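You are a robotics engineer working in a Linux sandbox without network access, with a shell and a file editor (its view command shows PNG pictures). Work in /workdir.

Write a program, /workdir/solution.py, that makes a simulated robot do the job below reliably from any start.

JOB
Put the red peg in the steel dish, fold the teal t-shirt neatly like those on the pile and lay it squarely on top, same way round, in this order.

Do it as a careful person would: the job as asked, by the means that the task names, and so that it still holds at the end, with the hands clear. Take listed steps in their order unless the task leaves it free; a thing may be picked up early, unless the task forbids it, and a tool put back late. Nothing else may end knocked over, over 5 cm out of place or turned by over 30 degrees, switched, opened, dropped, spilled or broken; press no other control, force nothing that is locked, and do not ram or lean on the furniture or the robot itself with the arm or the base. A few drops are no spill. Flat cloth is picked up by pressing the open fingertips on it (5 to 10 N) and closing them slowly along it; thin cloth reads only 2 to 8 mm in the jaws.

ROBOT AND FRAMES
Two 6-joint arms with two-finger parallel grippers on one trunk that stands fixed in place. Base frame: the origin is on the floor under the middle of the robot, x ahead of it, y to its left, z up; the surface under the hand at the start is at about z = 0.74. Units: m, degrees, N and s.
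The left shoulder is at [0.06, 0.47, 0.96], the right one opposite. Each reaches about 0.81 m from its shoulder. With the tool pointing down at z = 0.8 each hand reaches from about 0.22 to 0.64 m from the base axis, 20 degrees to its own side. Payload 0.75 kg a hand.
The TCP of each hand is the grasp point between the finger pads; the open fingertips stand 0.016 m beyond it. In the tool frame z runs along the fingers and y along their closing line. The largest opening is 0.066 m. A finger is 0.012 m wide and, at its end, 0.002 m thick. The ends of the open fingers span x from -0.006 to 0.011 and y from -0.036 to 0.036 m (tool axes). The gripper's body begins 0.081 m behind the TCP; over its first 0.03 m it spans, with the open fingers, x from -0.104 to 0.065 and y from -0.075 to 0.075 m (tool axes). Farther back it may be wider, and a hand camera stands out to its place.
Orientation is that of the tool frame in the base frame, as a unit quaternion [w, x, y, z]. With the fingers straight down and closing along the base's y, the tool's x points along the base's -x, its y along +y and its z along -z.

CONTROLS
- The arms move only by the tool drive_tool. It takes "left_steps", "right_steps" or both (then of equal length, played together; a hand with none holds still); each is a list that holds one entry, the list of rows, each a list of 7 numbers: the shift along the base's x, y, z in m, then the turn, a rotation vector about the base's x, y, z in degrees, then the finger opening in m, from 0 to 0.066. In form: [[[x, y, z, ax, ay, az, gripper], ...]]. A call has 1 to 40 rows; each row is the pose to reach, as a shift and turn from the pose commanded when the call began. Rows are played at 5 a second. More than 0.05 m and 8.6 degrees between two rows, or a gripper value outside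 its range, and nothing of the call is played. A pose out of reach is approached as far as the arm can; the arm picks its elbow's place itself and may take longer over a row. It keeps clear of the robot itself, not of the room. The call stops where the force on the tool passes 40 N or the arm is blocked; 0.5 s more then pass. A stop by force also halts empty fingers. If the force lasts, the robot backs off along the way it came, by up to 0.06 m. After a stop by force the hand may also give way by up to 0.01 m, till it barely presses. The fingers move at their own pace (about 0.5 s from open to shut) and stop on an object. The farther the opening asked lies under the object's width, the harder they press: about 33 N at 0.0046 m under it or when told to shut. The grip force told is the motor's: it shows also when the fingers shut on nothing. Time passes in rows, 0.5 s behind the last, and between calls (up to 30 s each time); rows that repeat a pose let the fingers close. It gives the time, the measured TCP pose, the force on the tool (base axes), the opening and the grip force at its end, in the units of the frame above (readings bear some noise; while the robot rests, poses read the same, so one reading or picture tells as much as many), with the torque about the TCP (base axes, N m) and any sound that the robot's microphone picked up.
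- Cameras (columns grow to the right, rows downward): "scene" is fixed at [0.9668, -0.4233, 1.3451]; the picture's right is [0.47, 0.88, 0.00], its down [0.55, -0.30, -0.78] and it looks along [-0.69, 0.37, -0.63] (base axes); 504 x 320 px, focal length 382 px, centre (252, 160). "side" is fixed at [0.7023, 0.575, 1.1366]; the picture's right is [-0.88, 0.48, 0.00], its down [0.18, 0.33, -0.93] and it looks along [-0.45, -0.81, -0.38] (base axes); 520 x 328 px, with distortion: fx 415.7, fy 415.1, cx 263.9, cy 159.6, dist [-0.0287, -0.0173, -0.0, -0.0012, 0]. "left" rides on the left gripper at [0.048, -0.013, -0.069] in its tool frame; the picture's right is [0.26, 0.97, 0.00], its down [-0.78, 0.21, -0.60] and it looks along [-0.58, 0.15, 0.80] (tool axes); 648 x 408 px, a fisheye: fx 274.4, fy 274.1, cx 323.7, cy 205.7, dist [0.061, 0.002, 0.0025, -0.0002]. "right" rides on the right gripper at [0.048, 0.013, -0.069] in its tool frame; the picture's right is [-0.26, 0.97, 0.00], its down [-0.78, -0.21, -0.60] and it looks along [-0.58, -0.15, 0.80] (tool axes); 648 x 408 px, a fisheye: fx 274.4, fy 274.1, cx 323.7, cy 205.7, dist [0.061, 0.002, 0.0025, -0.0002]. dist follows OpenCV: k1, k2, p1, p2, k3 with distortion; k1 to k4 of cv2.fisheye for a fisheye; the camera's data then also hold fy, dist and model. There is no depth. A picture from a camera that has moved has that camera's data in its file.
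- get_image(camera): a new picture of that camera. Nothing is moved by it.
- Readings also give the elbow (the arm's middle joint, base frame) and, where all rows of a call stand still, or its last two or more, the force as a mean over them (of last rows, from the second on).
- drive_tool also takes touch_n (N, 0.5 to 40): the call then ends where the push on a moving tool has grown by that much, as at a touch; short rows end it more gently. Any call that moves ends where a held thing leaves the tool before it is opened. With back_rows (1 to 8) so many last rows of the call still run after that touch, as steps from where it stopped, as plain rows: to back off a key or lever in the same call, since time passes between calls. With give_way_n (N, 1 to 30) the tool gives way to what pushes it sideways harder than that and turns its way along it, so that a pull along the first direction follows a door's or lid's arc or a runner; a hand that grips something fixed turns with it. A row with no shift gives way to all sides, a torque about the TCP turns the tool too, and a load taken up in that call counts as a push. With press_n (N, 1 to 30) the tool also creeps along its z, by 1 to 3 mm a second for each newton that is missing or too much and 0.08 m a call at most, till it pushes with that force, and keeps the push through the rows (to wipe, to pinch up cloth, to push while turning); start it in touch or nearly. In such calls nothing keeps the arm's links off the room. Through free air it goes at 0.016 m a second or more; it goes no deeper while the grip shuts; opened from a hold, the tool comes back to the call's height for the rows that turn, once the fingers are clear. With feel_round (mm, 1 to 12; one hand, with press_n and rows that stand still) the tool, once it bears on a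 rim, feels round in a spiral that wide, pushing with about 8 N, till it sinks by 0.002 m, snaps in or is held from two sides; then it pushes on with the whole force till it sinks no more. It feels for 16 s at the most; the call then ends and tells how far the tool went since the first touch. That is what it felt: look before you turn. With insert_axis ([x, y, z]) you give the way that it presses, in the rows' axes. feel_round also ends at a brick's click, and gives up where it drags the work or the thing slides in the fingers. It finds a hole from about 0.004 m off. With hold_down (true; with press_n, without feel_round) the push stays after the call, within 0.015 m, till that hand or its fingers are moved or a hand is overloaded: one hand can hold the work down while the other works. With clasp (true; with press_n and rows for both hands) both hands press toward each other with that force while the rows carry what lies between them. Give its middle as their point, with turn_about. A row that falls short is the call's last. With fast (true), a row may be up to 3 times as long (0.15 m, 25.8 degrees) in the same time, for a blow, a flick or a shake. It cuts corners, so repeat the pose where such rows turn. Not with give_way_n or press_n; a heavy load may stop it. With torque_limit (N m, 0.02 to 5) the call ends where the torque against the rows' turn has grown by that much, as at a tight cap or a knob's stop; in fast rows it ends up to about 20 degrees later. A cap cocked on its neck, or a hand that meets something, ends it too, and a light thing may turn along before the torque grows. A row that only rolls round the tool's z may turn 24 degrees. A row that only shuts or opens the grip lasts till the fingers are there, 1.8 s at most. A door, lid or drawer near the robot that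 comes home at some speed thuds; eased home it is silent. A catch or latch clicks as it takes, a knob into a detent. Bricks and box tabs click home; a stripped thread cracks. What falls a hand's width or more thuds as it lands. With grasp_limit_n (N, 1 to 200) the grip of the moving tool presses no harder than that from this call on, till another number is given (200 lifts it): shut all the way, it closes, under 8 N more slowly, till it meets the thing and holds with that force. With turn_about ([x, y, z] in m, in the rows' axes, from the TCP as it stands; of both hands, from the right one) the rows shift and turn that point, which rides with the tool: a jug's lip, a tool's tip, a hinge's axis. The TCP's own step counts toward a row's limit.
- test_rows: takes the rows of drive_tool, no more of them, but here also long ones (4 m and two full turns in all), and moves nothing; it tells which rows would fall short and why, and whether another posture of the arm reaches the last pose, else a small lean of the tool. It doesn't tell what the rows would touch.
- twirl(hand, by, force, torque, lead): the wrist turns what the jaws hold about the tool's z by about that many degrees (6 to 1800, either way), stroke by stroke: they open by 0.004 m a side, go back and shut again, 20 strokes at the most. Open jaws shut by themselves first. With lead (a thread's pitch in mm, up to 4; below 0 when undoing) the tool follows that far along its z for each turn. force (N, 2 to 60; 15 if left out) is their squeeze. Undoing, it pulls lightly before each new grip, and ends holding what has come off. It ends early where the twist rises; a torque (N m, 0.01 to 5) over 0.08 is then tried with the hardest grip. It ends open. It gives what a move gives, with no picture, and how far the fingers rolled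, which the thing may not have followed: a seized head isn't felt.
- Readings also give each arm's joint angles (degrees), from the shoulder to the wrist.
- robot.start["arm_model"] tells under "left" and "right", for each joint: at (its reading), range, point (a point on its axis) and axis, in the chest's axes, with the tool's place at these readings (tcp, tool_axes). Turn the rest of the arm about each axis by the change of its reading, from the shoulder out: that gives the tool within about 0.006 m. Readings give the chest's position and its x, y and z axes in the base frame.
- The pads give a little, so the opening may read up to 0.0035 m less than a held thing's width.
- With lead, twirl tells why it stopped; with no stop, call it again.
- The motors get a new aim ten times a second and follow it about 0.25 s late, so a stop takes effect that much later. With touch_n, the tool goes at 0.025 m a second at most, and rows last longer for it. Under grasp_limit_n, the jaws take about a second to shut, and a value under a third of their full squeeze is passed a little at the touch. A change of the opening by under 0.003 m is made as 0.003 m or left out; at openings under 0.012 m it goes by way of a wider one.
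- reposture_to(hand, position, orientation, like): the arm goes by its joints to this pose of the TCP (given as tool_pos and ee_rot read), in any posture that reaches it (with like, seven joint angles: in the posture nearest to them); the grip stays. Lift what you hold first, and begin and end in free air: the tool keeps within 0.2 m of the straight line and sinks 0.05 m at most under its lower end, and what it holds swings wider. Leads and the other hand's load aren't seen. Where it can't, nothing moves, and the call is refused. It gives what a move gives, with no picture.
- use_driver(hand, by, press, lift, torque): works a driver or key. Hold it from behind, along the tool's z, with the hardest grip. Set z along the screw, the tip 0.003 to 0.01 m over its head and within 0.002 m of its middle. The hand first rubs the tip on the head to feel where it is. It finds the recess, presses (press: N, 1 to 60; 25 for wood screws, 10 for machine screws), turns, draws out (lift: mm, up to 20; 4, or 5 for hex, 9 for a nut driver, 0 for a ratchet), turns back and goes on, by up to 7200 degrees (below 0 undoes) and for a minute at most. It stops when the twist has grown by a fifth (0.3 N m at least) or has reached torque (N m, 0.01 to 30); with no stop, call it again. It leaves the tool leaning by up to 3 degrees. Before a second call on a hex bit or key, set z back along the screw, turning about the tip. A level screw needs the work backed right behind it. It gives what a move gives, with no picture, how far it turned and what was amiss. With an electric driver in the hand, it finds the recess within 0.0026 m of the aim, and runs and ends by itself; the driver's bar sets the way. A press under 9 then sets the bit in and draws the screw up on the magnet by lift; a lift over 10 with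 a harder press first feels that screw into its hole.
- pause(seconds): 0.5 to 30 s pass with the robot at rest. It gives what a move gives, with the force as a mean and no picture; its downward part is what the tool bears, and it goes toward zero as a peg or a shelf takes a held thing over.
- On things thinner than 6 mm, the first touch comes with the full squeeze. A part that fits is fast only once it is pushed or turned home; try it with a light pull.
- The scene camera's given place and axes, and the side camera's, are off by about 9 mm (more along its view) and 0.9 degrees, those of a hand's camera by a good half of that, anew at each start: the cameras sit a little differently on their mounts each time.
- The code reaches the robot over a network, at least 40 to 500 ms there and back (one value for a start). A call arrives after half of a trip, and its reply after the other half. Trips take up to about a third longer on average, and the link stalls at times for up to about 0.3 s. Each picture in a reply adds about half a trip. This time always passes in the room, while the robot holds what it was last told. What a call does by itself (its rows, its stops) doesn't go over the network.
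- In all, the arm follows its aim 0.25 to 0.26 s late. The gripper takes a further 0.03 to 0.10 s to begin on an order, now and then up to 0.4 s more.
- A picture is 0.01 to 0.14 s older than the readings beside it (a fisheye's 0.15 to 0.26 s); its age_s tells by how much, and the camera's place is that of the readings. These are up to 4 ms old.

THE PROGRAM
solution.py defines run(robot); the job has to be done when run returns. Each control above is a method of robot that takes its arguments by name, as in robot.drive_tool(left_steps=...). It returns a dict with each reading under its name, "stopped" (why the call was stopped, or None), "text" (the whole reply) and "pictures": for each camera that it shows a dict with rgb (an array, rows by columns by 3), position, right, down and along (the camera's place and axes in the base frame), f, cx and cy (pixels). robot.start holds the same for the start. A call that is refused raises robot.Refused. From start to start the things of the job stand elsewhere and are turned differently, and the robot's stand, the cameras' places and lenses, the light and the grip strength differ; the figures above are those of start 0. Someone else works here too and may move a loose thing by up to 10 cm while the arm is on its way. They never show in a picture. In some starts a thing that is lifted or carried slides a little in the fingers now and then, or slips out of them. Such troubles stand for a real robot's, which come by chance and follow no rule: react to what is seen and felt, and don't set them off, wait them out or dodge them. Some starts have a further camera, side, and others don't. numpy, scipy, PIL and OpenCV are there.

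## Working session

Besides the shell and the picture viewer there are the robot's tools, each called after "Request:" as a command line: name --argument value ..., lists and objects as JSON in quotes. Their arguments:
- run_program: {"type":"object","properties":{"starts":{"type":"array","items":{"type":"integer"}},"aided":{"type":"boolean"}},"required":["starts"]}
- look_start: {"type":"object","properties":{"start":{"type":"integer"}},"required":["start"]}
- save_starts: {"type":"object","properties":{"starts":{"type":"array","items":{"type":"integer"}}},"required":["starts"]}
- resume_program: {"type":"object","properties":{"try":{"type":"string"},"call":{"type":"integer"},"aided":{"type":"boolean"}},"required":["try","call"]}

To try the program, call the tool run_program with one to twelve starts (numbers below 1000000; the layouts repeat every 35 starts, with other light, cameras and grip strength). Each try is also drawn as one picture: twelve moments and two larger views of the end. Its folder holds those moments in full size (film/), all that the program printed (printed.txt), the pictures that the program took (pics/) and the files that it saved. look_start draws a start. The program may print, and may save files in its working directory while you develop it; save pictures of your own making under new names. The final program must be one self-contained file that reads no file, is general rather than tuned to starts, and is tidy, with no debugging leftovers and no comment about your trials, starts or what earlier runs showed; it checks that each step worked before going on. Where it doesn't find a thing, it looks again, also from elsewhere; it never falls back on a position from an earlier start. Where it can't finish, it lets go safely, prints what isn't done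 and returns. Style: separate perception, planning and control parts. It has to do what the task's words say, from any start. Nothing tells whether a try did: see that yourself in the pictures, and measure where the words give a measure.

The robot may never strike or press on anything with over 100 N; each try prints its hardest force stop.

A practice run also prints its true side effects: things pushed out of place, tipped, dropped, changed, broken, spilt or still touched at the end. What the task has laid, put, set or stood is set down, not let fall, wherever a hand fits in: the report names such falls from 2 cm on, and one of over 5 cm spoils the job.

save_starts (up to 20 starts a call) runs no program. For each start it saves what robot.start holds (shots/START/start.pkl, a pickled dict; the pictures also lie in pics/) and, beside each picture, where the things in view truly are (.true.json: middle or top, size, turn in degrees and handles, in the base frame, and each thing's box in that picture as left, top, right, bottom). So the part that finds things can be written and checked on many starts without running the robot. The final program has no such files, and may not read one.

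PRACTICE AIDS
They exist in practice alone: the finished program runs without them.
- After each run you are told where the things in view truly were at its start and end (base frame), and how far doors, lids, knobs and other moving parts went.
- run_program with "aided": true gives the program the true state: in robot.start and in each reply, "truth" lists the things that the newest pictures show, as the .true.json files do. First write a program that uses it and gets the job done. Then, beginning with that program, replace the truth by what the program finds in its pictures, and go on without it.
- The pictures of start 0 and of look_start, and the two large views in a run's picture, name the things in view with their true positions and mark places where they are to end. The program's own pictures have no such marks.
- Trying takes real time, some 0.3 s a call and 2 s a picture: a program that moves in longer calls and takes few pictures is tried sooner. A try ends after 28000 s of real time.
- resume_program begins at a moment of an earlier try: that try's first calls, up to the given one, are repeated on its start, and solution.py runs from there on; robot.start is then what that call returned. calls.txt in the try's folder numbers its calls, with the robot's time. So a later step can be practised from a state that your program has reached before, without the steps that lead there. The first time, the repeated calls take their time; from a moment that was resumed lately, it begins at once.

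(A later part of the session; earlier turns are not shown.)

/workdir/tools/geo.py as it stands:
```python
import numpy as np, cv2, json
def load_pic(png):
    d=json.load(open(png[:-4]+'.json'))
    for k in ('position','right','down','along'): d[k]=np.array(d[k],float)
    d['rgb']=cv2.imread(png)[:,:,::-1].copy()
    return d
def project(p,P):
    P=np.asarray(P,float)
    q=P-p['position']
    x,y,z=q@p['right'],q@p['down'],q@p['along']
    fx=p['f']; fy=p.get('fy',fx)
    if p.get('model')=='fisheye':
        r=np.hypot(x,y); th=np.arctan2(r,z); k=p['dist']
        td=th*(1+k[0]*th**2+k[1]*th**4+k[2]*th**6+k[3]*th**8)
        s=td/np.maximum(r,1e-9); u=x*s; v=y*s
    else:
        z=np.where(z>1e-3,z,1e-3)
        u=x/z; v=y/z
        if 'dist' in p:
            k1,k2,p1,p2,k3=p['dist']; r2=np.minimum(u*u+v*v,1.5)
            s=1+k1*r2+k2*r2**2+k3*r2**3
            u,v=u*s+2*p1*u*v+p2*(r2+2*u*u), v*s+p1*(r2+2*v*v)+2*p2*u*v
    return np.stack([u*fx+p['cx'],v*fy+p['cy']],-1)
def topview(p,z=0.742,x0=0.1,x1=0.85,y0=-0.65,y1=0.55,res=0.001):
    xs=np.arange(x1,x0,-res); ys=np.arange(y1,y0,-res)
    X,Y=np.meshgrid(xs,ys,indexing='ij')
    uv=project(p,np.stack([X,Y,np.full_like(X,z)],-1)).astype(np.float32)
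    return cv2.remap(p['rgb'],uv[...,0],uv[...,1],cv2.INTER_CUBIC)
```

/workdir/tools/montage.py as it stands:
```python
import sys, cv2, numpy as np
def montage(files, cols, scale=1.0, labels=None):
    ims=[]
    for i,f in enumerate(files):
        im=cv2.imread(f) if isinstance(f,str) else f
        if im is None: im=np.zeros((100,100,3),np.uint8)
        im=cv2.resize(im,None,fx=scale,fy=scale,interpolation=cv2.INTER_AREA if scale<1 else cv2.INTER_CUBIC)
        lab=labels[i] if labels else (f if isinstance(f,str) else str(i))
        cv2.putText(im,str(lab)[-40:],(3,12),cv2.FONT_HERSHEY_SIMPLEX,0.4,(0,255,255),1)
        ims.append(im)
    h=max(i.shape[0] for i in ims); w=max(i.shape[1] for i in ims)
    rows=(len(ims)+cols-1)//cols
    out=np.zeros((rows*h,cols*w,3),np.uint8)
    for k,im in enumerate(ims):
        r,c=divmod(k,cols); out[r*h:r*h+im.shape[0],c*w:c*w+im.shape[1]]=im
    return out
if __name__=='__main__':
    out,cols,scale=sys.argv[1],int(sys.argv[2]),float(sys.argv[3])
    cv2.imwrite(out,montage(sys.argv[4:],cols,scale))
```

Request:
run_program --starts '[1,2,4,9]' --aided true

```text
start 1: the program ran to its end; ended at 74 s after 69 calls; force stops 0; side effects: none; picture: runs/004_start1/film.png
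truly, at the start (base frame, m): red peg middle [0.264, -0.159, 0.748], turned -177.0 degrees; tee dish top [0.56, -0.35, 0.744], turned -90.0 degrees; teal t-shirt middle [0.465, 0.13, 0.742], its own corners (two of the hem, then the upper outer ends) [[0.257, -0.065, 0.742], [0.214, 0.265, 0.742], [0.547, 0.395, 0.743], [0.611, -0.106, 0.743]], the middle of its top edge [0.666, 0.156, 0.742], 100% lying open; folded orange t-shirt middle [0.358, -0.343, 0.792], turned -92.0 degrees; folded yellow t-shirt middle [0.369, -0.346, 0.771], turned -91.0 degrees; folded red t-shirt middle [0.362, -0.342, 0.75], turned -93.0 degrees; steel dish middle [0.56, -0.35, 0.754], turned -90.0 degrees; red peg box middle [0.43, -0.605, 0.755], turned -3.0 degrees; yellow laundry soap middle [0.295, -0.605, 0.755], turned 3.0 degrees
truly, at the end (base frame, m): red peg middle [0.264, -0.159, 0.748], turned -177.0 degrees; tee dish top [0.56, -0.35, 0.744], turned -90.0 degrees; teal t-shirt middle [0.465, 0.13, 0.742], its own corners (two of the hem, then the upper outer ends) [[0.257, -0.065, 0.742], [0.214, 0.265, 0.742], [0.547, 0.395, 0.743], [0.611, -0.106, 0.743]], the middle of its top edge [0.666, 0.156, 0.742], 100% lying open; folded orange t-shirt middle [0.358, -0.343, 0.792], turned -92.0 degrees; folded yellow t-shirt middle [0.369, -0.346, 0.771], turned -91.0 degrees; folded red t-shirt middle [0.362, -0.342, 0.75], turned -93.0 degrees; silver key cap middle [0.295, 0.485, 0.75], turned 180.0 degrees; green key cap middle [0.37, 0.485, 0.75], turned 180.0 degrees; silver key cap middle [0.295, 0.54, 0.75], turned 180.0 degrees; silver key cap middle [0.37, 0.54, 0.75], turned 180.0 degrees; steel dish middle [0.56, -0.35, 0.754], turned -90.0 degrees; red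 key cap middle [0.295, 0.595, 0.75], turned 180.0 degrees; black display block middle [0.465, 0.54, 0.746], turned -90.0 degrees; silver key cap middle [0.37, 0.595, 0.75], turned 180.0 degrees; yellow laundry soap middle [0.295, -0.605, 0.755], turned 3.0 degrees; red peg box middle [0.43, -0.605, 0.755], turned -3.0 degrees
 7.9, 1.5] w 0.066 stop None {} rt 1.8 pics []
  pic right rt 1.6
  t=62.4 right cmd [ 0.32 -0.3   1.  ] at [ 0.3161 -0.3009  1.0052] dR [ 0.1 -0.6  0.1] F [-11.5, -5.3, -5.6] w 0.066 stop None {} rt 0.7 pics []
  t=63.3 right cmd [ 0.34 -0.3   1.  ] at [ 0.3367 -0.3008  1.0039] dR [ 0.1 -0.6  0.1] F [-10.6, -6.0, -6.1] w 0.066 stop None {} rt 0.7 pics []
  t=64.1 right cmd [ 0.33 -0.3   1.  ] at [ 0.3331 -0.2986  1.0012] dR [-0.2 -0.1  0.1] F [10.9, 6.3, 2.6] w 0.066 stop None {} rt 0.7 pics []
  t=65.0 right cmd [ 0.32 -0.3   1.  ] at [ 0.3235 -0.2988  1.    ] dR [-0.5  0.2 -0. ] F [12.5, 7.3, 3.9] w 0.066 stop None {} rt 1.1 pics []
  t=65.8 right cmd [ 0.3 -0.3  1. ] at [ 0.3037 -0.2992  1.0016] dR [-0.3  0.1 -0. ] F [13.0, 8.0, 2.5] w 0.066 stop None {} rt 0.9 pics []
  t=66.7 right cmd [ 0.3  -0.29  1.  ] at [ 0.299  -0.2935  1.0018] dR [-0.3  0.  -0. ] F [-4.6, -4.8, -4.1] w 0.066 stop None {} rt 0.8 pics []
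  t=67.5 right cmd [ 0.3  -0.27  1.  ] at [ 0.2971 -0.2729  1.0041] dR [ 0.  -0.3 -0. ] F [-9.7, -9.0, -5.3] w 0.066 stop None {} rt 0.6 pics []
  t=68.4 right cmd [ 0.3  -0.28  1.  ] at [ 0.3006 -0.2777  1.0028] dR [-0.2 -0.3  0.1] F [8.3, 9.0, 4.0] w 0.066 stop None {} rt 0.6 pics []
  t=69.2 right cmd [ 0.3 -0.3  1. ] at [ 0.3005 -0.2972  1.0007] dR [-0.5  0.2  0.1] F [11.1, 9.0, 3.2] w 0.066 stop None {} rt 0.6 pics []
  t=70.1 right cmd [ 0.3  -0.3   0.99] at [ 0.2999 -0.2986  0.9932] dR [-0.3  0.   0.1] F [11.0, 5.6, 4.0] w 0.066 stop None {} rt 1.3 pics []
  t=70.9 right cmd [ 0.3  -0.3   0.96] at [ 0.3011 -0.2993  0.9722] dR [ 0.5 -1.1  0.1] F [0.1, 2.4, 6.4] w 0.066 stop None {} rt 0.7 pics []
  t=71.8 right cmd [ 0.3  -0.3   0.97] at [ 0.2986 -0.3011  0.9731] dR [-0.1 -0.3  0.1] F [-7.4, -3.4, -6.2] w 0.066 stop None {} rt 0.7 pics []
  t=72.6 right cmd [ 0.3  -0.3   0.98] at [ 0.2989 -0.3011  0.9805] dR [-0.5  0.2  0.1] F [-2.8, -2.1, -8.0] w 0.066 stop None {} rt 0.7 pics []
  t=73.5 right cmd [ 0.3 -0.3  1. ] at [ 0.2997 -0.3002  0.9964] dR [-0.8  0.7 -0. ] F [1.0, 1.1, -8.6] w 0.066 stop None {} rt 0.9 pics []
['stopped', 'text', 'clock', 'left_tool_pos', 'left_ee_rot', 'left_wrist_force', 'left_wrist_torque', 'left_width', 'left_gripper_force', 'left_joint angles', 'left_elbow', 'right_tool_pos', 'right_ee_rot', 'right_wrist_force', 'right_wrist_torque', 'right_width', 'right_gripper_force', 'right_joint angles', 'right_elbow', "right joints allow a turn about the tool's z of", 'chest position', 'chest axes', 'truth', 'pictures']

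start 2: the program ran to its end; ended at 74 s after 69 calls; force stops 0; side effects: none; picture: runs/004_start2/film.png
truly, at the start (base frame, m): red peg middle [0.306, -0.18, 0.748], turned 37.0 degrees; tee dish top [0.56, -0.35, 0.744], turned -90.0 degrees; teal t-shirt middle [0.471, 0.111, 0.742], its own corners (two of the hem, then the upper outer ends) [[0.265, -0.086, 0.742], [0.219, 0.243, 0.742], [0.55, 0.377, 0.743], [0.62, -0.123, 0.743]], the middle of its top edge [0.672, 0.139, 0.742], 100% lying open; folded orange t-shirt middle [0.347, -0.411, 0.792], turned -90.0 degrees; folded yellow t-shirt middle [0.36, -0.412, 0.771], turned -89.0 degrees; steel dish middle [0.56, -0.35, 0.754], turned -90.0 degrees; folded red t-shirt middle [0.351, -0.409, 0.75], turned -91.0 degrees; red peg box middle [0.43, -0.605, 0.755], turned -3.0 degrees; yellow laundry soap middle [0.295, -0.605, 0.755], turned 3.0 degrees; green starch box middle [0.42, -0.7, 0.756], turned 1.0 degrees; purple whitener bottle middle [0.53, -0.71, 0.775], turned -90.0 degrees
truly, at the end (base frame, m): red peg middle [0.306, -0.18, 0.748], turned 37.0 degrees; tee dish top [0.56, -0.35, 0.744], turned -90.0 degrees; teal t-shirt middle [0.471, 0.111, 0.742], its own corners (two of the hem, then the upper outer ends) [[0.265, -0.086, 0.742], [0.219, 0.243, 0.742], [0.55, 0.377, 0.743], [0.62, -0.123, 0.743]], the middle of its top edge [0.672, 0.139, 0.742], 100% lying open; folded orange t-shirt middle [0.347, -0.411, 0.792], turned -90.0 degrees; folded yellow t-shirt middle [0.36, -0.412, 0.771], turned -89.0 degrees; folded red t-shirt middle [0.351, -0.409, 0.75], turned -91.0 degrees; silver key cap middle [0.295, 0.485, 0.75], turned 180.0 degrees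; green key cap middle [0.37, 0.485, 0.75], turned 180.0 degrees; silver key cap middle [0.295, 0.54, 0.75], turned 180.0 degrees; silver key cap middle [0.37, 0.54, 0.75], turned 180.0 degrees; steel dish middle [0.56, -0.35, 0.754], turned -90.0 degrees; red key cap middle [0.295, 0.595, 0.75], turned 180.0 degrees; black display block middle [0.465, 0.54, 0.746], turned -90.0 degrees; silver key cap middle [0.37, 0.595, 0.75], turned 180.0 degrees; yellow laundry soap middle [0.295, -0.605, 0.755], turned 3.0 degrees; red peg box middle [0.43, -0.605, 0.755], turned -3.0 degrees
 w 0.0659 stop None {} rt 2.0 pics []
  pic right rt 1.6
  t=63.1 right cmd [ 0.32 -0.3   1.  ] at [ 0.3182 -0.3003  1.0061] dR [ 0.  -0.7 -0. ] F [-9.3, -5.2, -6.0] w 0.0659 stop None {} rt 1.0 pics []
  t=64.0 right cmd [ 0.34 -0.3   1.  ] at [ 0.3368 -0.3019  1.0038] dR [-0.1 -0.5 -0. ] F [-9.5, -5.6, -3.9] w 0.0659 stop None {} rt 0.9 pics []
  t=64.8 right cmd [ 0.33 -0.3   1.  ] at [ 0.3329 -0.3     1.0008] dR [-0.5  0.  -0. ] F [10.7, 6.4, 2.1] w 0.0659 stop None {} rt 0.6 pics []
  t=65.7 right cmd [ 0.32 -0.3   1.  ] at [ 0.3225 -0.2995  0.9998] dR [-0.6  0.2 -0. ] F [11.1, 6.3, 3.8] w 0.0659 stop None {} rt 1.1 pics []
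  t=66.5 right cmd [ 0.3 -0.3  1. ] at [ 0.3025 -0.3     1.0017] dR [-0.5  0.1 -0.1] F [9.6, 6.0, 2.5] w 0.0659 stop None {} rt 0.9 pics []
  t=67.4 right cmd [ 0.3  -0.29  1.  ] at [ 0.299  -0.2922  1.0034] dR [-0.3 -0.2 -0.1] F [-6.5, -5.9, -4.3] w 0.0659 stop None {} rt 1.1 pics []
  t=68.2 right cmd [ 0.3  -0.27  1.  ] at [ 0.2987 -0.2723  1.006 ] dR [ 0.  -0.7 -0. ] F [-8.3, -6.9, -5.6] w 0.0659 stop None {} rt 1.1 pics []
  t=69.1 right cmd [ 0.3  -0.28  1.  ] at [ 0.3009 -0.2782  1.003 ] dR [-0.5 -0.2 -0. ] F [7.0, 7.2, 3.9] w 0.0659 stop None {} rt 0.7 pics []
  t=70.0 right cmd [ 0.3 -0.3  1. ] at [ 0.3014 -0.2966  1.0016] dR [-0.6  0.1  0.1] F [8.9, 8.3, 2.8] w 0.0659 stop None {} rt 0.8 pics []
  t=70.8 right cmd [ 0.3  -0.3   0.99] at [ 0.3004 -0.2982  0.9931] dR [-0.5 -0.1 -0. ] F [8.6, 6.9, 2.6] w 0.0659 stop None {} rt 1.5 pics []
  t=71.7 right cmd [ 0.3  -0.3   0.96] at [ 0.3001 -0.2986  0.9703] dR [ 0.3 -1.   0.1] F [-0.1, 1.8, 5.7] w 0.0659 stop None {} rt 0.8 pics []
  t=72.5 right cmd [ 0.3  -0.3   0.97] at [ 0.2983 -0.3011  0.9713] dR [-0.3 -0.3 -0. ] F [-4.6, -2.1, -7.0] w 0.0659 stop None {} rt 0.9 pics []
  t=73.5 right cmd [ 0.3  -0.3   0.98] at [ 0.299  -0.3012  0.9788] dR [-0.6  0.2 -0. ] F [-1.8, 0.5, -8.0] w 0.0659 stop None {} rt 0.9 pics []
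  t=74.3 right cmd [ 0.3 -0.3  1. ] at [ 0.2993 -0.3014  0.9963] dR [-0.8  0.5 -0. ] F [1.3, 1.1, -7.5] w 0.0659 stop None {} rt 0.8 pics []
['stopped', 'text', 'clock', 'left_tool_pos', 'left_ee_rot', 'left_wrist_force', 'left_wrist_torque', 'left_width', 'left_gripper_force', 'left_joint angles', 'left_elbow', 'right_tool_pos', 'right_ee_rot', 'right_wrist_force', 'right_wrist_torque', 'right_width', 'right_gripper_force', 'right_joint angles', 'right_elbow', "right joints allow a turn about the tool's z of", 'chest position', 'chest axes', 'truth', 'pictures']

start 4: the program ran to its end; ended at 73 s after 69 calls; force stops 0; side effects: none; picture: runs/004_start4/film.png
truly, at the start (base frame, m): red peg middle [0.341, -0.177, 0.748], turned 46.0 degrees; tee dish top [0.51, -0.35, 0.744], turned -90.0 degrees; teal t-shirt middle [0.431, 0.15, 0.742], its own corners (two of the hem, then the upper outer ends) [[0.219, -0.041, 0.742], [0.183, 0.29, 0.742], [0.518, 0.413, 0.743], [0.573, -0.089, 0.743]], the middle of its top edge [0.633, 0.172, 0.742], 100% lying open; steel dish middle [0.51, -0.35, 0.754], turned -90.0 degrees; folded orange t-shirt middle [0.294, -0.401, 0.792], turned -92.0 degrees; red peg box middle [0.38, -0.605, 0.755], turned -3.0 degrees; folded yellow t-shirt middle [0.305, -0.403, 0.771], turned -91.0 degrees; folded red t-shirt middle [0.298, -0.4, 0.75], turned -93.0 degrees; purple whitener bottle middle [0.48, -0.71, 0.775], turned -90.0 degrees; green starch box middle [0.37, -0.7, 0.756], turned 1.0 degrees; yellow laundry soap middle [0.245, -0.605, 0.755], turned 3.0 degrees; blue detergent bar middle [0.24, -0.7, 0.753], turned -2.0 degrees; leaflet middle [0.714, -0.81, 0.873], turned -90.0 degrees
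truly, at the end (base frame, m): red peg middle [0.341, -0.177, 0.748], turned 46.0 degrees; tee dish top [0.51, -0.35, 0.744], turned -90.0 degrees; teal t-shirt middle [0.431, 0.15, 0.742], its own corners (two of the hem, then the upper outer ends) [[0.219, -0.041, 0.742], [0.183, 0.29, 0.742], [0.518, 0.413, 0.743], [0.573, -0.089, 0.743]], the middle of its top edge [0.633, 0.172, 0.742], 100% lying open; folded orange t-shirt middle [0.294, -0.401, 0.792], turned -92.0 degrees; folded yellow t-shirt middle [0.305, -0.403, 0.771], turned -91.0 degrees; folded red t-shirt middle [0.298, -0.4, 0.75], turned -93.0 degrees; green key cap middle [0.32, 0.485, 0.75], turned 180.0 degrees; silver key cap middle [0.245, 0.485, 0.75], turned 180.0 degrees; steel dish middle [0.51, -0.35, 0.754], turned -90.0 degrees; silver key cap middle [0.32, 0.54, 0.75], turned -180.0 degrees; silver key cap middle [0.245, 0.54, 0.75], turned -180.0 degrees; black display block middle [0.415, 0.54, 0.746], turned -90.0 degrees; silver key cap middle [0.32, 0.595, 0.75], turned 180.0 degrees; red key cap middle [0.245, 0.595, 0.75], turned 180.0 degrees; yellow laundry soap middle [0.245, -0.605, 0.755], turned 3.0 degrees; red peg box middle [0.38, -0.605, 0.755], turned -3.0 degrees
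5, 6.9, 1.6] w 0.066 stop None {} rt 2.5 pics []
  pic right rt 1.7
  t=62.1 right cmd [ 0.32 -0.3   1.  ] at [ 0.3172 -0.3012  1.0048] dR [-0.6 -1.  -0.2] F [-9.3, -5.8, -6.3] w 0.066 stop None {} rt 1.3 pics []
  t=62.9 right cmd [ 0.34 -0.3   1.  ] at [ 0.3378 -0.3008  1.0048] dR [-0.6 -0.9 -0.2] F [-12.0, -5.9, -6.4] w 0.066 stop None {} rt 1.5 pics []
  t=63.8 right cmd [ 0.33 -0.3   1.  ] at [ 0.3343 -0.3002  1.0015] dR [-1.  -0.3 -0.1] F [12.0, 6.8, 2.0] w 0.066 stop None {} rt 1.0 pics []
  t=64.6 right cmd [ 0.32 -0.3   1.  ] at [ 0.324  -0.2999  1.0014] dR [-1.1 -0.2 -0.1] F [11.4, 7.5, 3.1] w 0.066 stop None {} rt 0.8 pics []
  t=65.4 right cmd [ 0.3 -0.3  1. ] at [ 0.3032 -0.2978  1.0029] dR [-1.  -0.3 -0.1] F [10.9, 6.9, 2.8] w 0.066 stop None {} rt 0.8 pics []
  t=66.2 right cmd [ 0.3  -0.29  1.  ] at [ 0.2983 -0.2914  1.0031] dR [-0.9 -0.3 -0.2] F [-6.3, -5.0, -6.4] w 0.066 stop None {} rt 0.9 pics []
  t=67.0 right cmd [ 0.3  -0.27  1.  ] at [ 0.299  -0.2731  1.005 ] dR [-0.6 -0.8 -0.1] F [-8.3, -8.1, -6.0] w 0.066 stop None {} rt 0.7 pics []
  t=67.9 right cmd [ 0.3  -0.28  1.  ] at [ 0.3021 -0.2768  1.0048] dR [-0.7 -0.8 -0.2] F [7.4, 6.5, 3.0] w 0.066 stop None {} rt 0.7 pics []
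  t=68.7 right cmd [ 0.3 -0.3  1. ] at [ 0.3038 -0.2974  1.0026] dR [-1.  -0.3 -0.2] F [10.8, 8.7, 3.1] w 0.066 stop None {} rt 1.3 pics []
  t=69.5 right cmd [ 0.3  -0.3   0.99] at [ 0.3027 -0.2992  0.9957] dR [-0.9 -0.5 -0.2] F [7.3, 6.9, 4.4] w 0.066 stop None {} rt 0.8 pics []
  t=70.4 right cmd [ 0.3  -0.3   0.96] at [ 0.3007 -0.3015  0.9713] dR [-0.2 -1.4 -0.2] F [1.2, 1.1, 6.2] w 0.066 stop None {} rt 0.8 pics []
  t=71.2 right cmd [ 0.3  -0.3   0.97] at [ 0.2979 -0.3035  0.9721] dR [-0.8 -0.5 -0.2] F [-5.3, -4.1, -7.1] w 0.066 stop None {} rt 0.8 pics []
  t=72.0 right cmd [ 0.3  -0.3   0.98] at [ 0.2986 -0.3028  0.9793] dR [-1.1 -0.2 -0.3] F [-3.1, -2.4, -7.1] w 0.066 stop None {} rt 0.7 pics []
  t=72.8 right cmd [ 0.3 -0.3  1. ] at [ 0.3001 -0.3018  0.9958] dR [-1.3  0.1 -0.3] F [1.1, 0.1, -8.5] w 0.066 stop None {} rt 0.9 pics []
['stopped', 'text', 'clock', 'left_tool_pos', 'left_ee_rot', 'left_wrist_force', 'left_wrist_torque', 'left_width', 'left_gripper_force', 'left_joint angles', 'left_elbow', 'right_tool_pos', 'right_ee_rot', 'right_wrist_force', 'right_wrist_torque', 'right_width', 'right_gripper_force', 'right_joint angles', 'right_elbow', "right joints allow a turn about the tool's z of", 'chest position', 'chest axes', 'truth', 'pictures']

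start 9: the program ran to its end; ended at 70 s after 69 calls; force stops 0; side effects: none; picture: runs/004_start9/film.png
truly, at the start (base frame, m): red peg middle [0.332, -0.154, 0.748], turned -148.0 degrees; tee dish top [0.51, -0.3, 0.744], turned -90.0 degrees; teal t-shirt middle [0.438, 0.18, 0.742], its own corners (two of the hem, then the upper outer ends) [[0.222, -0.006, 0.742], [0.193, 0.326, 0.742], [0.531, 0.442, 0.743], [0.574, -0.061, 0.743]], the middle of its top edge [0.64, 0.198, 0.742], 100% lying open; folded orange t-shirt middle [0.297, -0.328, 0.792], turned -95.0 degrees; folded yellow t-shirt middle [0.307, -0.334, 0.771], turned -94.0 degrees; folded red t-shirt middle [0.301, -0.33, 0.75], turned -97.0 degrees; steel dish middle [0.51, -0.3, 0.754], turned -90.0 degrees; red peg box middle [0.38, -0.555, 0.755], turned -3.0 degrees; yellow laundry soap middle [0.245, -0.555, 0.755], turned 3.0 degrees
truly, at the end (base frame, m): red peg middle [0.332, -0.154, 0.748], turned -148.0 degrees; tee dish top [0.51, -0.3, 0.744], turned -90.0 degrees; teal t-shirt middle [0.438, 0.18, 0.742], its own corners (two of the hem, then the upper outer ends) [[0.222, -0.006, 0.742], [0.193, 0.326, 0.742], [0.531, 0.442, 0.743], [0.574, -0.061, 0.743]], the middle of its top edge [0.64, 0.198, 0.742], 100% lying open; folded orange t-shirt middle [0.297, -0.328, 0.792], turned -95.0 degrees; folded yellow t-shirt middle [0.307, -0.334, 0.771], turned -94.0 degrees; folded red t-shirt middle [0.301, -0.33, 0.75], turned -97.0 degrees; steel dish middle [0.51, -0.3, 0.754], turned -90.0 degrees; green key cap middle [0.32, 0.535, 0.75], turned 180.0 degrees; silver key cap middle [0.245, 0.535, 0.75], turned 180.0 degrees; yellow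 laundry soap middle [0.245, -0.555, 0.755], turned 3.0 degrees; red peg box middle [0.38, -0.555, 0.755], turned -3.0 degrees; silver key cap middle [0.32, 0.59, 0.75], turned 180.0 degrees; silver key cap middle [0.245, 0.59, 0.75], turned 180.0 degrees; black display block middle [0.415, 0.59, 0.746], turned -90.0 degrees; silver key cap middle [0.32, 0.645, 0.75], turned 180.0 degrees; red key cap middle [0.245, 0.645, 0.75], turned 180.0 degrees
 0.0659 stop None {} rt 2.3 pics []
  pic right rt 1.5
  t=59.7 right cmd [ 0.32 -0.3   1.  ] at [ 0.3156 -0.3001  1.0023] dR [ 0.1 -0.3  0.1] F [-9.8, -4.9, -5.5] w 0.0659 stop None {} rt 0.8 pics []
  t=60.5 right cmd [ 0.34 -0.3   1.  ] at [ 0.3366 -0.3004  1.0025] dR [ 0.2 -0.3 -0. ] F [-10.7, -6.0, -6.2] w 0.0659 stop None {} rt 0.8 pics []
  t=61.3 right cmd [ 0.33 -0.3   1.  ] at [ 0.3332 -0.2998  0.999 ] dR [-0.2  0.2 -0. ] F [11.6, 6.1, 0.6] w 0.0659 stop None {} rt 0.7 pics []
  t=62.1 right cmd [ 0.32 -0.3   1.  ] at [ 0.3233 -0.2999  0.9988] dR [-0.3  0.5 -0.1] F [11.4, 7.1, 1.2] w 0.0659 stop None {} rt 0.9 pics []
  t=63.0 right cmd [ 0.3 -0.3  1. ] at [ 0.3021 -0.3006  0.9993] dR [-0.3  0.3 -0.1] F [11.7, 6.2, 3.4] w 0.0659 stop None {} rt 1.2 pics []
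  t=63.8 right cmd [ 0.3  -0.29  1.  ] at [ 0.2975 -0.2928  1.0007] dR [-0.2  0.2 -0.1] F [-4.4, -5.5, -4.6] w 0.0659 stop None {} rt 0.9 pics []
  t=64.6 right cmd [ 0.3  -0.27  1.  ] at [ 0.2984 -0.2732  1.003 ] dR [ 0.1 -0.3 -0.1] F [-8.6, -7.7, -3.7] w 0.0659 stop None {} rt 0.7 pics []
  t=65.4 right cmd [ 0.3  -0.28  1.  ] at [ 0.3002 -0.2776  1.0009] dR [-0.2  0.1 -0. ] F [8.0, 7.8, 2.6] w 0.0659 stop None {} rt 0.8 pics []
  t=66.2 right cmd [ 0.3 -0.3  1. ] at [ 0.3005 -0.2969  0.9999] dR [-0.2  0.5  0.1] F [9.8, 8.0, 2.4] w 0.0659 stop None {} rt 0.8 pics []
  t=67.0 right cmd [ 0.3  -0.3   0.99] at [ 0.3002 -0.299   0.9922] dR [-0.2  0.2  0.1] F [7.6, 6.9, 3.4] w 0.0659 stop None {} rt 0.8 pics []
  t=67.8 right cmd [ 0.3  -0.3   0.96] at [ 0.3    -0.2993  0.9681] dR [ 0.3 -0.7 -0. ] F [-0.6, 1.0, 5.2] w 0.0659 stop None {} rt 0.8 pics []
  t=68.6 right cmd [ 0.3  -0.3   0.97] at [ 0.2977 -0.3007  0.9698] dR [-0.1  0.1 -0. ] F [-5.0, -2.1, -6.0] w 0.0659 stop None {} rt 1.5 pics []
  t=69.4 right cmd [ 0.3  -0.3   0.98] at [ 0.2984 -0.301   0.9772] dR [-0.5  0.5 -0. ] F [-2.1, 0.4, -8.5] w 0.0659 stop None {} rt 0.8 pics []
  t=70.2 right cmd [ 0.3 -0.3  1. ] at [ 0.2992 -0.3002  0.9956] dR [-0.6  0.8 -0. ] F [0.5, 1.0, -7.8] w 0.0659 stop None {} rt 0.8 pics []
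['stopped', 'text', 'clock', 'left_tool_pos', 'left_ee_rot', 'left_wrist_force', 'left_wrist_torque', 'left_width', 'left_gripper_force', 'left_joint angles', 'left_elbow', 'right_tool_pos', 'right_ee_rot', 'right_wrist_force', 'right_wrist_torque', 'right_width', 'right_gripper_force', 'right_joint angles', 'right_elbow', "right joints allow a turn about the tool's z of", 'chest position', 'chest axes', 'truth', 'pictures']
```

```bash
cd /workdir; ls -la --time-style=full-iso runs/*/ | grep -E "runs|printed|log.pkl|solution"
```

```text
runs/003_start0/:
-rw-r--r-- 1 agent agent    8903 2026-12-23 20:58:07.629763404 +0000 printed.txt
-rw-r--r-- 1 agent agent    3546 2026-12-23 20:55:48.833684217 +0000 solution.py
runs/004_start1/:
-rw-r--r-- 1 agent agent 18635370 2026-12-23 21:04:11.293778743 +0000 log.pkl
-rw-r--r-- 1 agent agent     9340 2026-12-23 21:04:11.269778742 +0000 printed.txt
-rw-r--r-- 1 agent agent     3684 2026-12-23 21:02:28.591934656 +0000 solution.py
runs/004_start2/:
-rw-r--r-- 1 agent agent 18640236 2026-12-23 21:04:17.025778985 +0000 log.pkl
-rw-r--r-- 1 agent agent     9677 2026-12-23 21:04:17.009778984 +0000 printed.txt
-rw-r--r-- 1 agent agent     3684 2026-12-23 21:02:30.110144392 +0000 solution.py
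runs/004_start4/:
-rw-r--r-- 1 agent agent 18641968 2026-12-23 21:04:27.089779409 +0000 log.pkl
-rw-r--r-- 1 agent agent     9917 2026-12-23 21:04:27.073779408 +0000 printed.txt
-rw-r--r-- 1 agent agent     3684 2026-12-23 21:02:35.622970085 +0000 solution.py
runs/004_start9/:
-rw-r--r-- 1 agent agent 18636521 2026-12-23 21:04:14.773778890 +0000 log.pkl
-rw-r--r-- 1 agent agent     9380 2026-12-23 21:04:14.757778889 +0000 printed.txt
-rw-r--r-- 1 agent agent     3684 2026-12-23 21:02:30.558768033 +0000 solution.py
```

```bash
cd /workdir; python3 - <<'E'
import sys,pickle; sys.path.insert(0,'tools')
from geo import *
from montage import montage
log,st=pickle.load(open('runs/004_start2/log.pkl','rb'))
ims=[d['pic']['rgb'][:,:,::-1].copy() for d in log if 'pic' in d]
cv2.imwrite('viz/m1.png',montage(ims,4,0.7))
E
head -3 runs/004_start2/printed.txt | cut -c1-600
```

```text
{'stopped': None, 'text': 'left hand would fall short: row 1 (row 1: the arm is stretched; short by 0.413 m and 0.0 degrees; no clear posture reaches the last pose from here)', 'left hand would fall short': 'row 1 (row 1: the arm is stretched; short by 0.413 m and 0.0 degrees; no clear posture reaches the last pose from here)', 'truth': [{'name': 'red peg', 'centre': [0.306, -0.18, 0.748], 'size': [0.08, 0.017, 0.016], 'yaw': 37.0, 'tilt': 0, 'foot_top_z': [0.74, 0.756]}, {'name': 'tee dish', 'top': [0.56, -0.35, 0.744], 'size': [0.124, 0.094], 'yaw': -90.0}, {'name': 'teal t-shirt', 'centre':
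  t=1.5 left cmd [0.35 0.15 1.  ] at [0.3504 0.1495 0.9948] dR [ 0.6  0.9 -0. ] F [13.0, -16.0, 4.5] w 0.0659 stop None {} rt 1.3 pics []
  pic left rt 2.0
```

View /workdir/viz/m1.png

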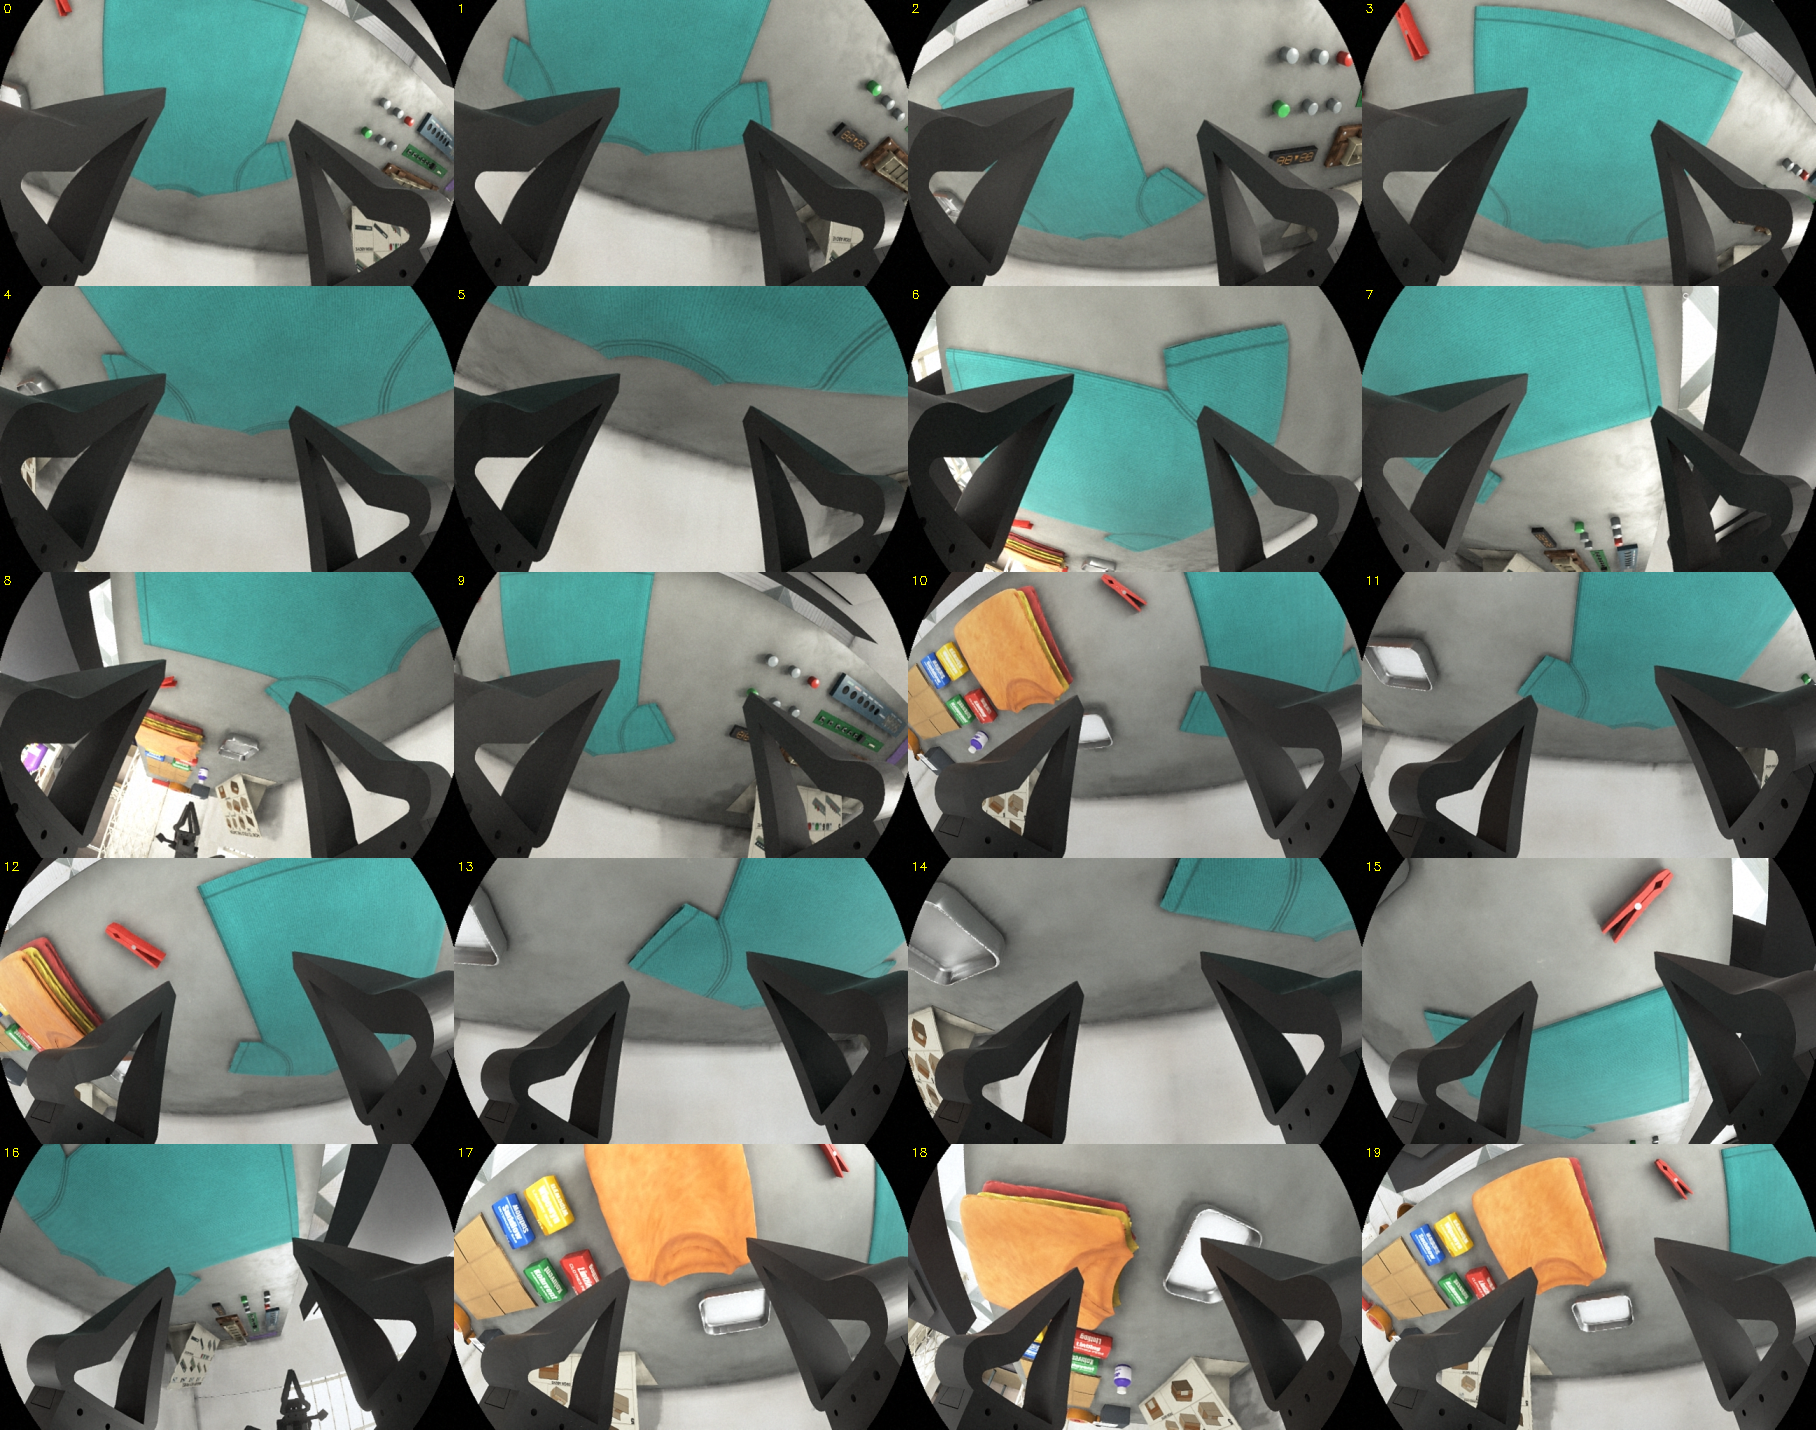

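```bash
cd /workdir; cat >> tools/geo.py <<'E'
def rays(p,uv):
    uv=np.asarray(uv,float); fx=p['f']; fy=p.get('fy',fx)
    a=(uv[...,0]-p['cx'])/fx; b=(uv[...,1]-p['cy'])/fy
    if p.get('model')=='fisheye':
        td=np.hypot(a,b); th=td.copy(); k=p['dist']
        for _ in range(8): th=td/(1+k[0]*th**2+k[1]*th**4+k[2]*th**6+k[3]*th**8)
        s=np.sin(th)/np.maximum(td,1e-9); d=np.stack([a*s,b*s,np.cos(th)],-1)
    else:
        u,v=a,b
        if 'dist' in p:
            k1,k2,p1,p2,k3=p['dist']
            for _ in range(8):
                r2=u*u+v*v; s=1+k1*r2+k2*r2**2+k3*r2**3
                u,v=(a-2*p1*u*v-p2*(r2+2*u*u))/s,(b-p1*(r2+2*v*v)-2*p2*u*v)/s
        d=np.stack([u,v,np.ones_like(u)],-1); d/=np.linalg.norm(d,axis=-1,keepdims=True)
    return d@np.array([p['right'],p['down'],p['along']])
def onplane(o,d,z): return o+d*((z-o[2])/d[...,2:3])
def teal(rgb):
    f=cv2.GaussianBlur(rgb.astype(np.float32),(0,0),0.8); r,g,b=f[...,0],f[...,1],f[...,2]
    return ((np.minimum(g,b)-r)/(g+12))
def teal_edges(p,step=2):
    t=teal(p['rgb']); m=(t>0.2).astype(np.uint8)
    v=p['rgb'].max(-1); dark=cv2.dilate(((v<75)&(m==0)).astype(np.uint8),np.ones((3,3)))
    dark=cv2.dilate(cv2.morphologyEx(dark,cv2.MORPH_OPEN,np.ones((7,7))),np.ones((9,9)))
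    cs,_=cv2.findContours(m,cv2.RETR_EXTERNAL,cv2.CHAIN_APPROX_NONE)
    pts=np.vstack([c[:,0] for c in cs if cv2.contourArea(c)>300] or [np.zeros((0,2),int)])
    h,w=m.shape
    ok=(pts[:,0]>2)&(pts[:,1]>2)&(pts[:,0]<w-3)&(pts[:,1]<h-3); pts=pts[ok]
    pts=pts[dark[pts[:,1],pts[:,0]]==0]
    return pts[::step].astype(float)
def shirt_frame(sh):
    oc=np.array(sh['own_corners'])[:,:2]; hem=(oc[0]+oc[1])/2; u=np.array(sh['neck'][:2])-hem; u/=np.linalg.norm(u)
    return hem,u,np.array([-u[1],u[0]])
E
python3 - <<'E'
import sys,pickle; sys.path.insert(0,'tools')
from geo import *
from scipy.optimize import least_squares
# shirt-aligned view from scene cam of start 9, 6, 3
outs=[]
for s in (9,6):
    p=load_pic(f'shots/{s}/pics/000_scene.png')
    sh=[t for t in json.load(open(f'shots/{s}/pics/000_scene.true.json'))['things'] if t['name']=='teal t-shirt'][0]
    hem,u,v=shirt_frame(sh)
    print([( round((np.array(c[:2])-hem)@u,4),round((np.array(c[:2])-hem)@v,4)) for c in sh['own_corners']+[sh['neck']]])
    S,T=np.meshgrid(np.arange(0.5,-0.05,-0.0007),np.arange(0.3,-0.3,-0.0007),indexing='ij')
    P=np.dstack([hem[0]+S*u[0]+T*v[0],hem[1]+S*u[1]+T*v[1],np.full_like(S,0.742)])
    uv=project(p,P).astype(np.float32); im=cv2.remap(p['rgb'],uv[...,0],uv[...,1],cv2.INTER_CUBIC)
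    outs.append(im)
    m=(teal(im)>0.2).astype(np.uint8); c=max(cv2.findContours(m,cv2.RETR_EXTERNAL,cv2.CHAIN_APPROX_NONE)[0],key=len)
    a=cv2.approxPolyDP(c,3.5,True)[:,0]
    print(np.round(np.c_[0.5-a[:,1]*0.0007,0.3-a[:,0]*0.0007],3).tolist())
cv2.imwrite('viz/m1.png',np.hstack(outs)[:,:,::-1])
E
```

```text
[(np.float64(-0.0001), np.float64(-0.1666)), (np.float64(0.0001), np.float64(0.1666)), (np.float64(0.3469), np.float64(0.2526)), (np.float64(0.3458), np.float64(-0.2522)), (np.float64(0.4342), np.float64(0.0))]
[[0.351, -0.261], [0.396, -0.185], [0.439, -0.077], [0.454, -0.056], [0.445, -0.044], [0.438, -0.01], [0.44, 0.026], [0.443, 0.04], [0.452, 0.052], [0.436, 0.073], [0.396, 0.167], [0.346, 0.248], [0.335, 0.257], [0.326, 0.257], [0.263, 0.214], [0.25, 0.21], [0.244, 0.204], [0.244, 0.198], [0.259, 0.168], [0.257, 0.162], [-0.005, 0.156], [-0.009, 0.146], [-0.005, 0.07], [-0.002, -0.163], [0.003, -0.176], [0.015, -0.179], [0.263, -0.175], [0.266, -0.178], [0.252, -0.207], [0.254, -0.213], [0.336, -0.263], [0.344, -0.266]]
[(np.float64(0.0002), np.float64(-0.1667)), (np.float64(-0.0002), np.float64(0.1667)), (np.float64(0.3465), np.float64(0.2521)), (np.float64(0.3464), np.float64(-0.253)), (np.float64(0.4344), np.float64(-0.0))]
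[[0.332, -0.236], [0.38, -0.157], [0.421, -0.053], [0.436, -0.029], [0.425, -0.012], [0.42, 0.015], [0.424, 0.061], [0.434, 0.08], [0.42, 0.1], [0.381, 0.195], [0.327, 0.287], [0.317, 0.295], [0.31, 0.295], [0.256, 0.258], [0.228, 0.248], [0.226, 0.241], [0.241, 0.201], [0.236, 0.197], [-0.028, 0.199], [-0.032, 0.189], [-0.026, -0.128], [-0.021, -0.143], [0.242, -0.147], [0.246, -0.152], [0.233, -0.177], [0.233, -0.184], [0.318, -0.24], [0.324, -0.241]]
```

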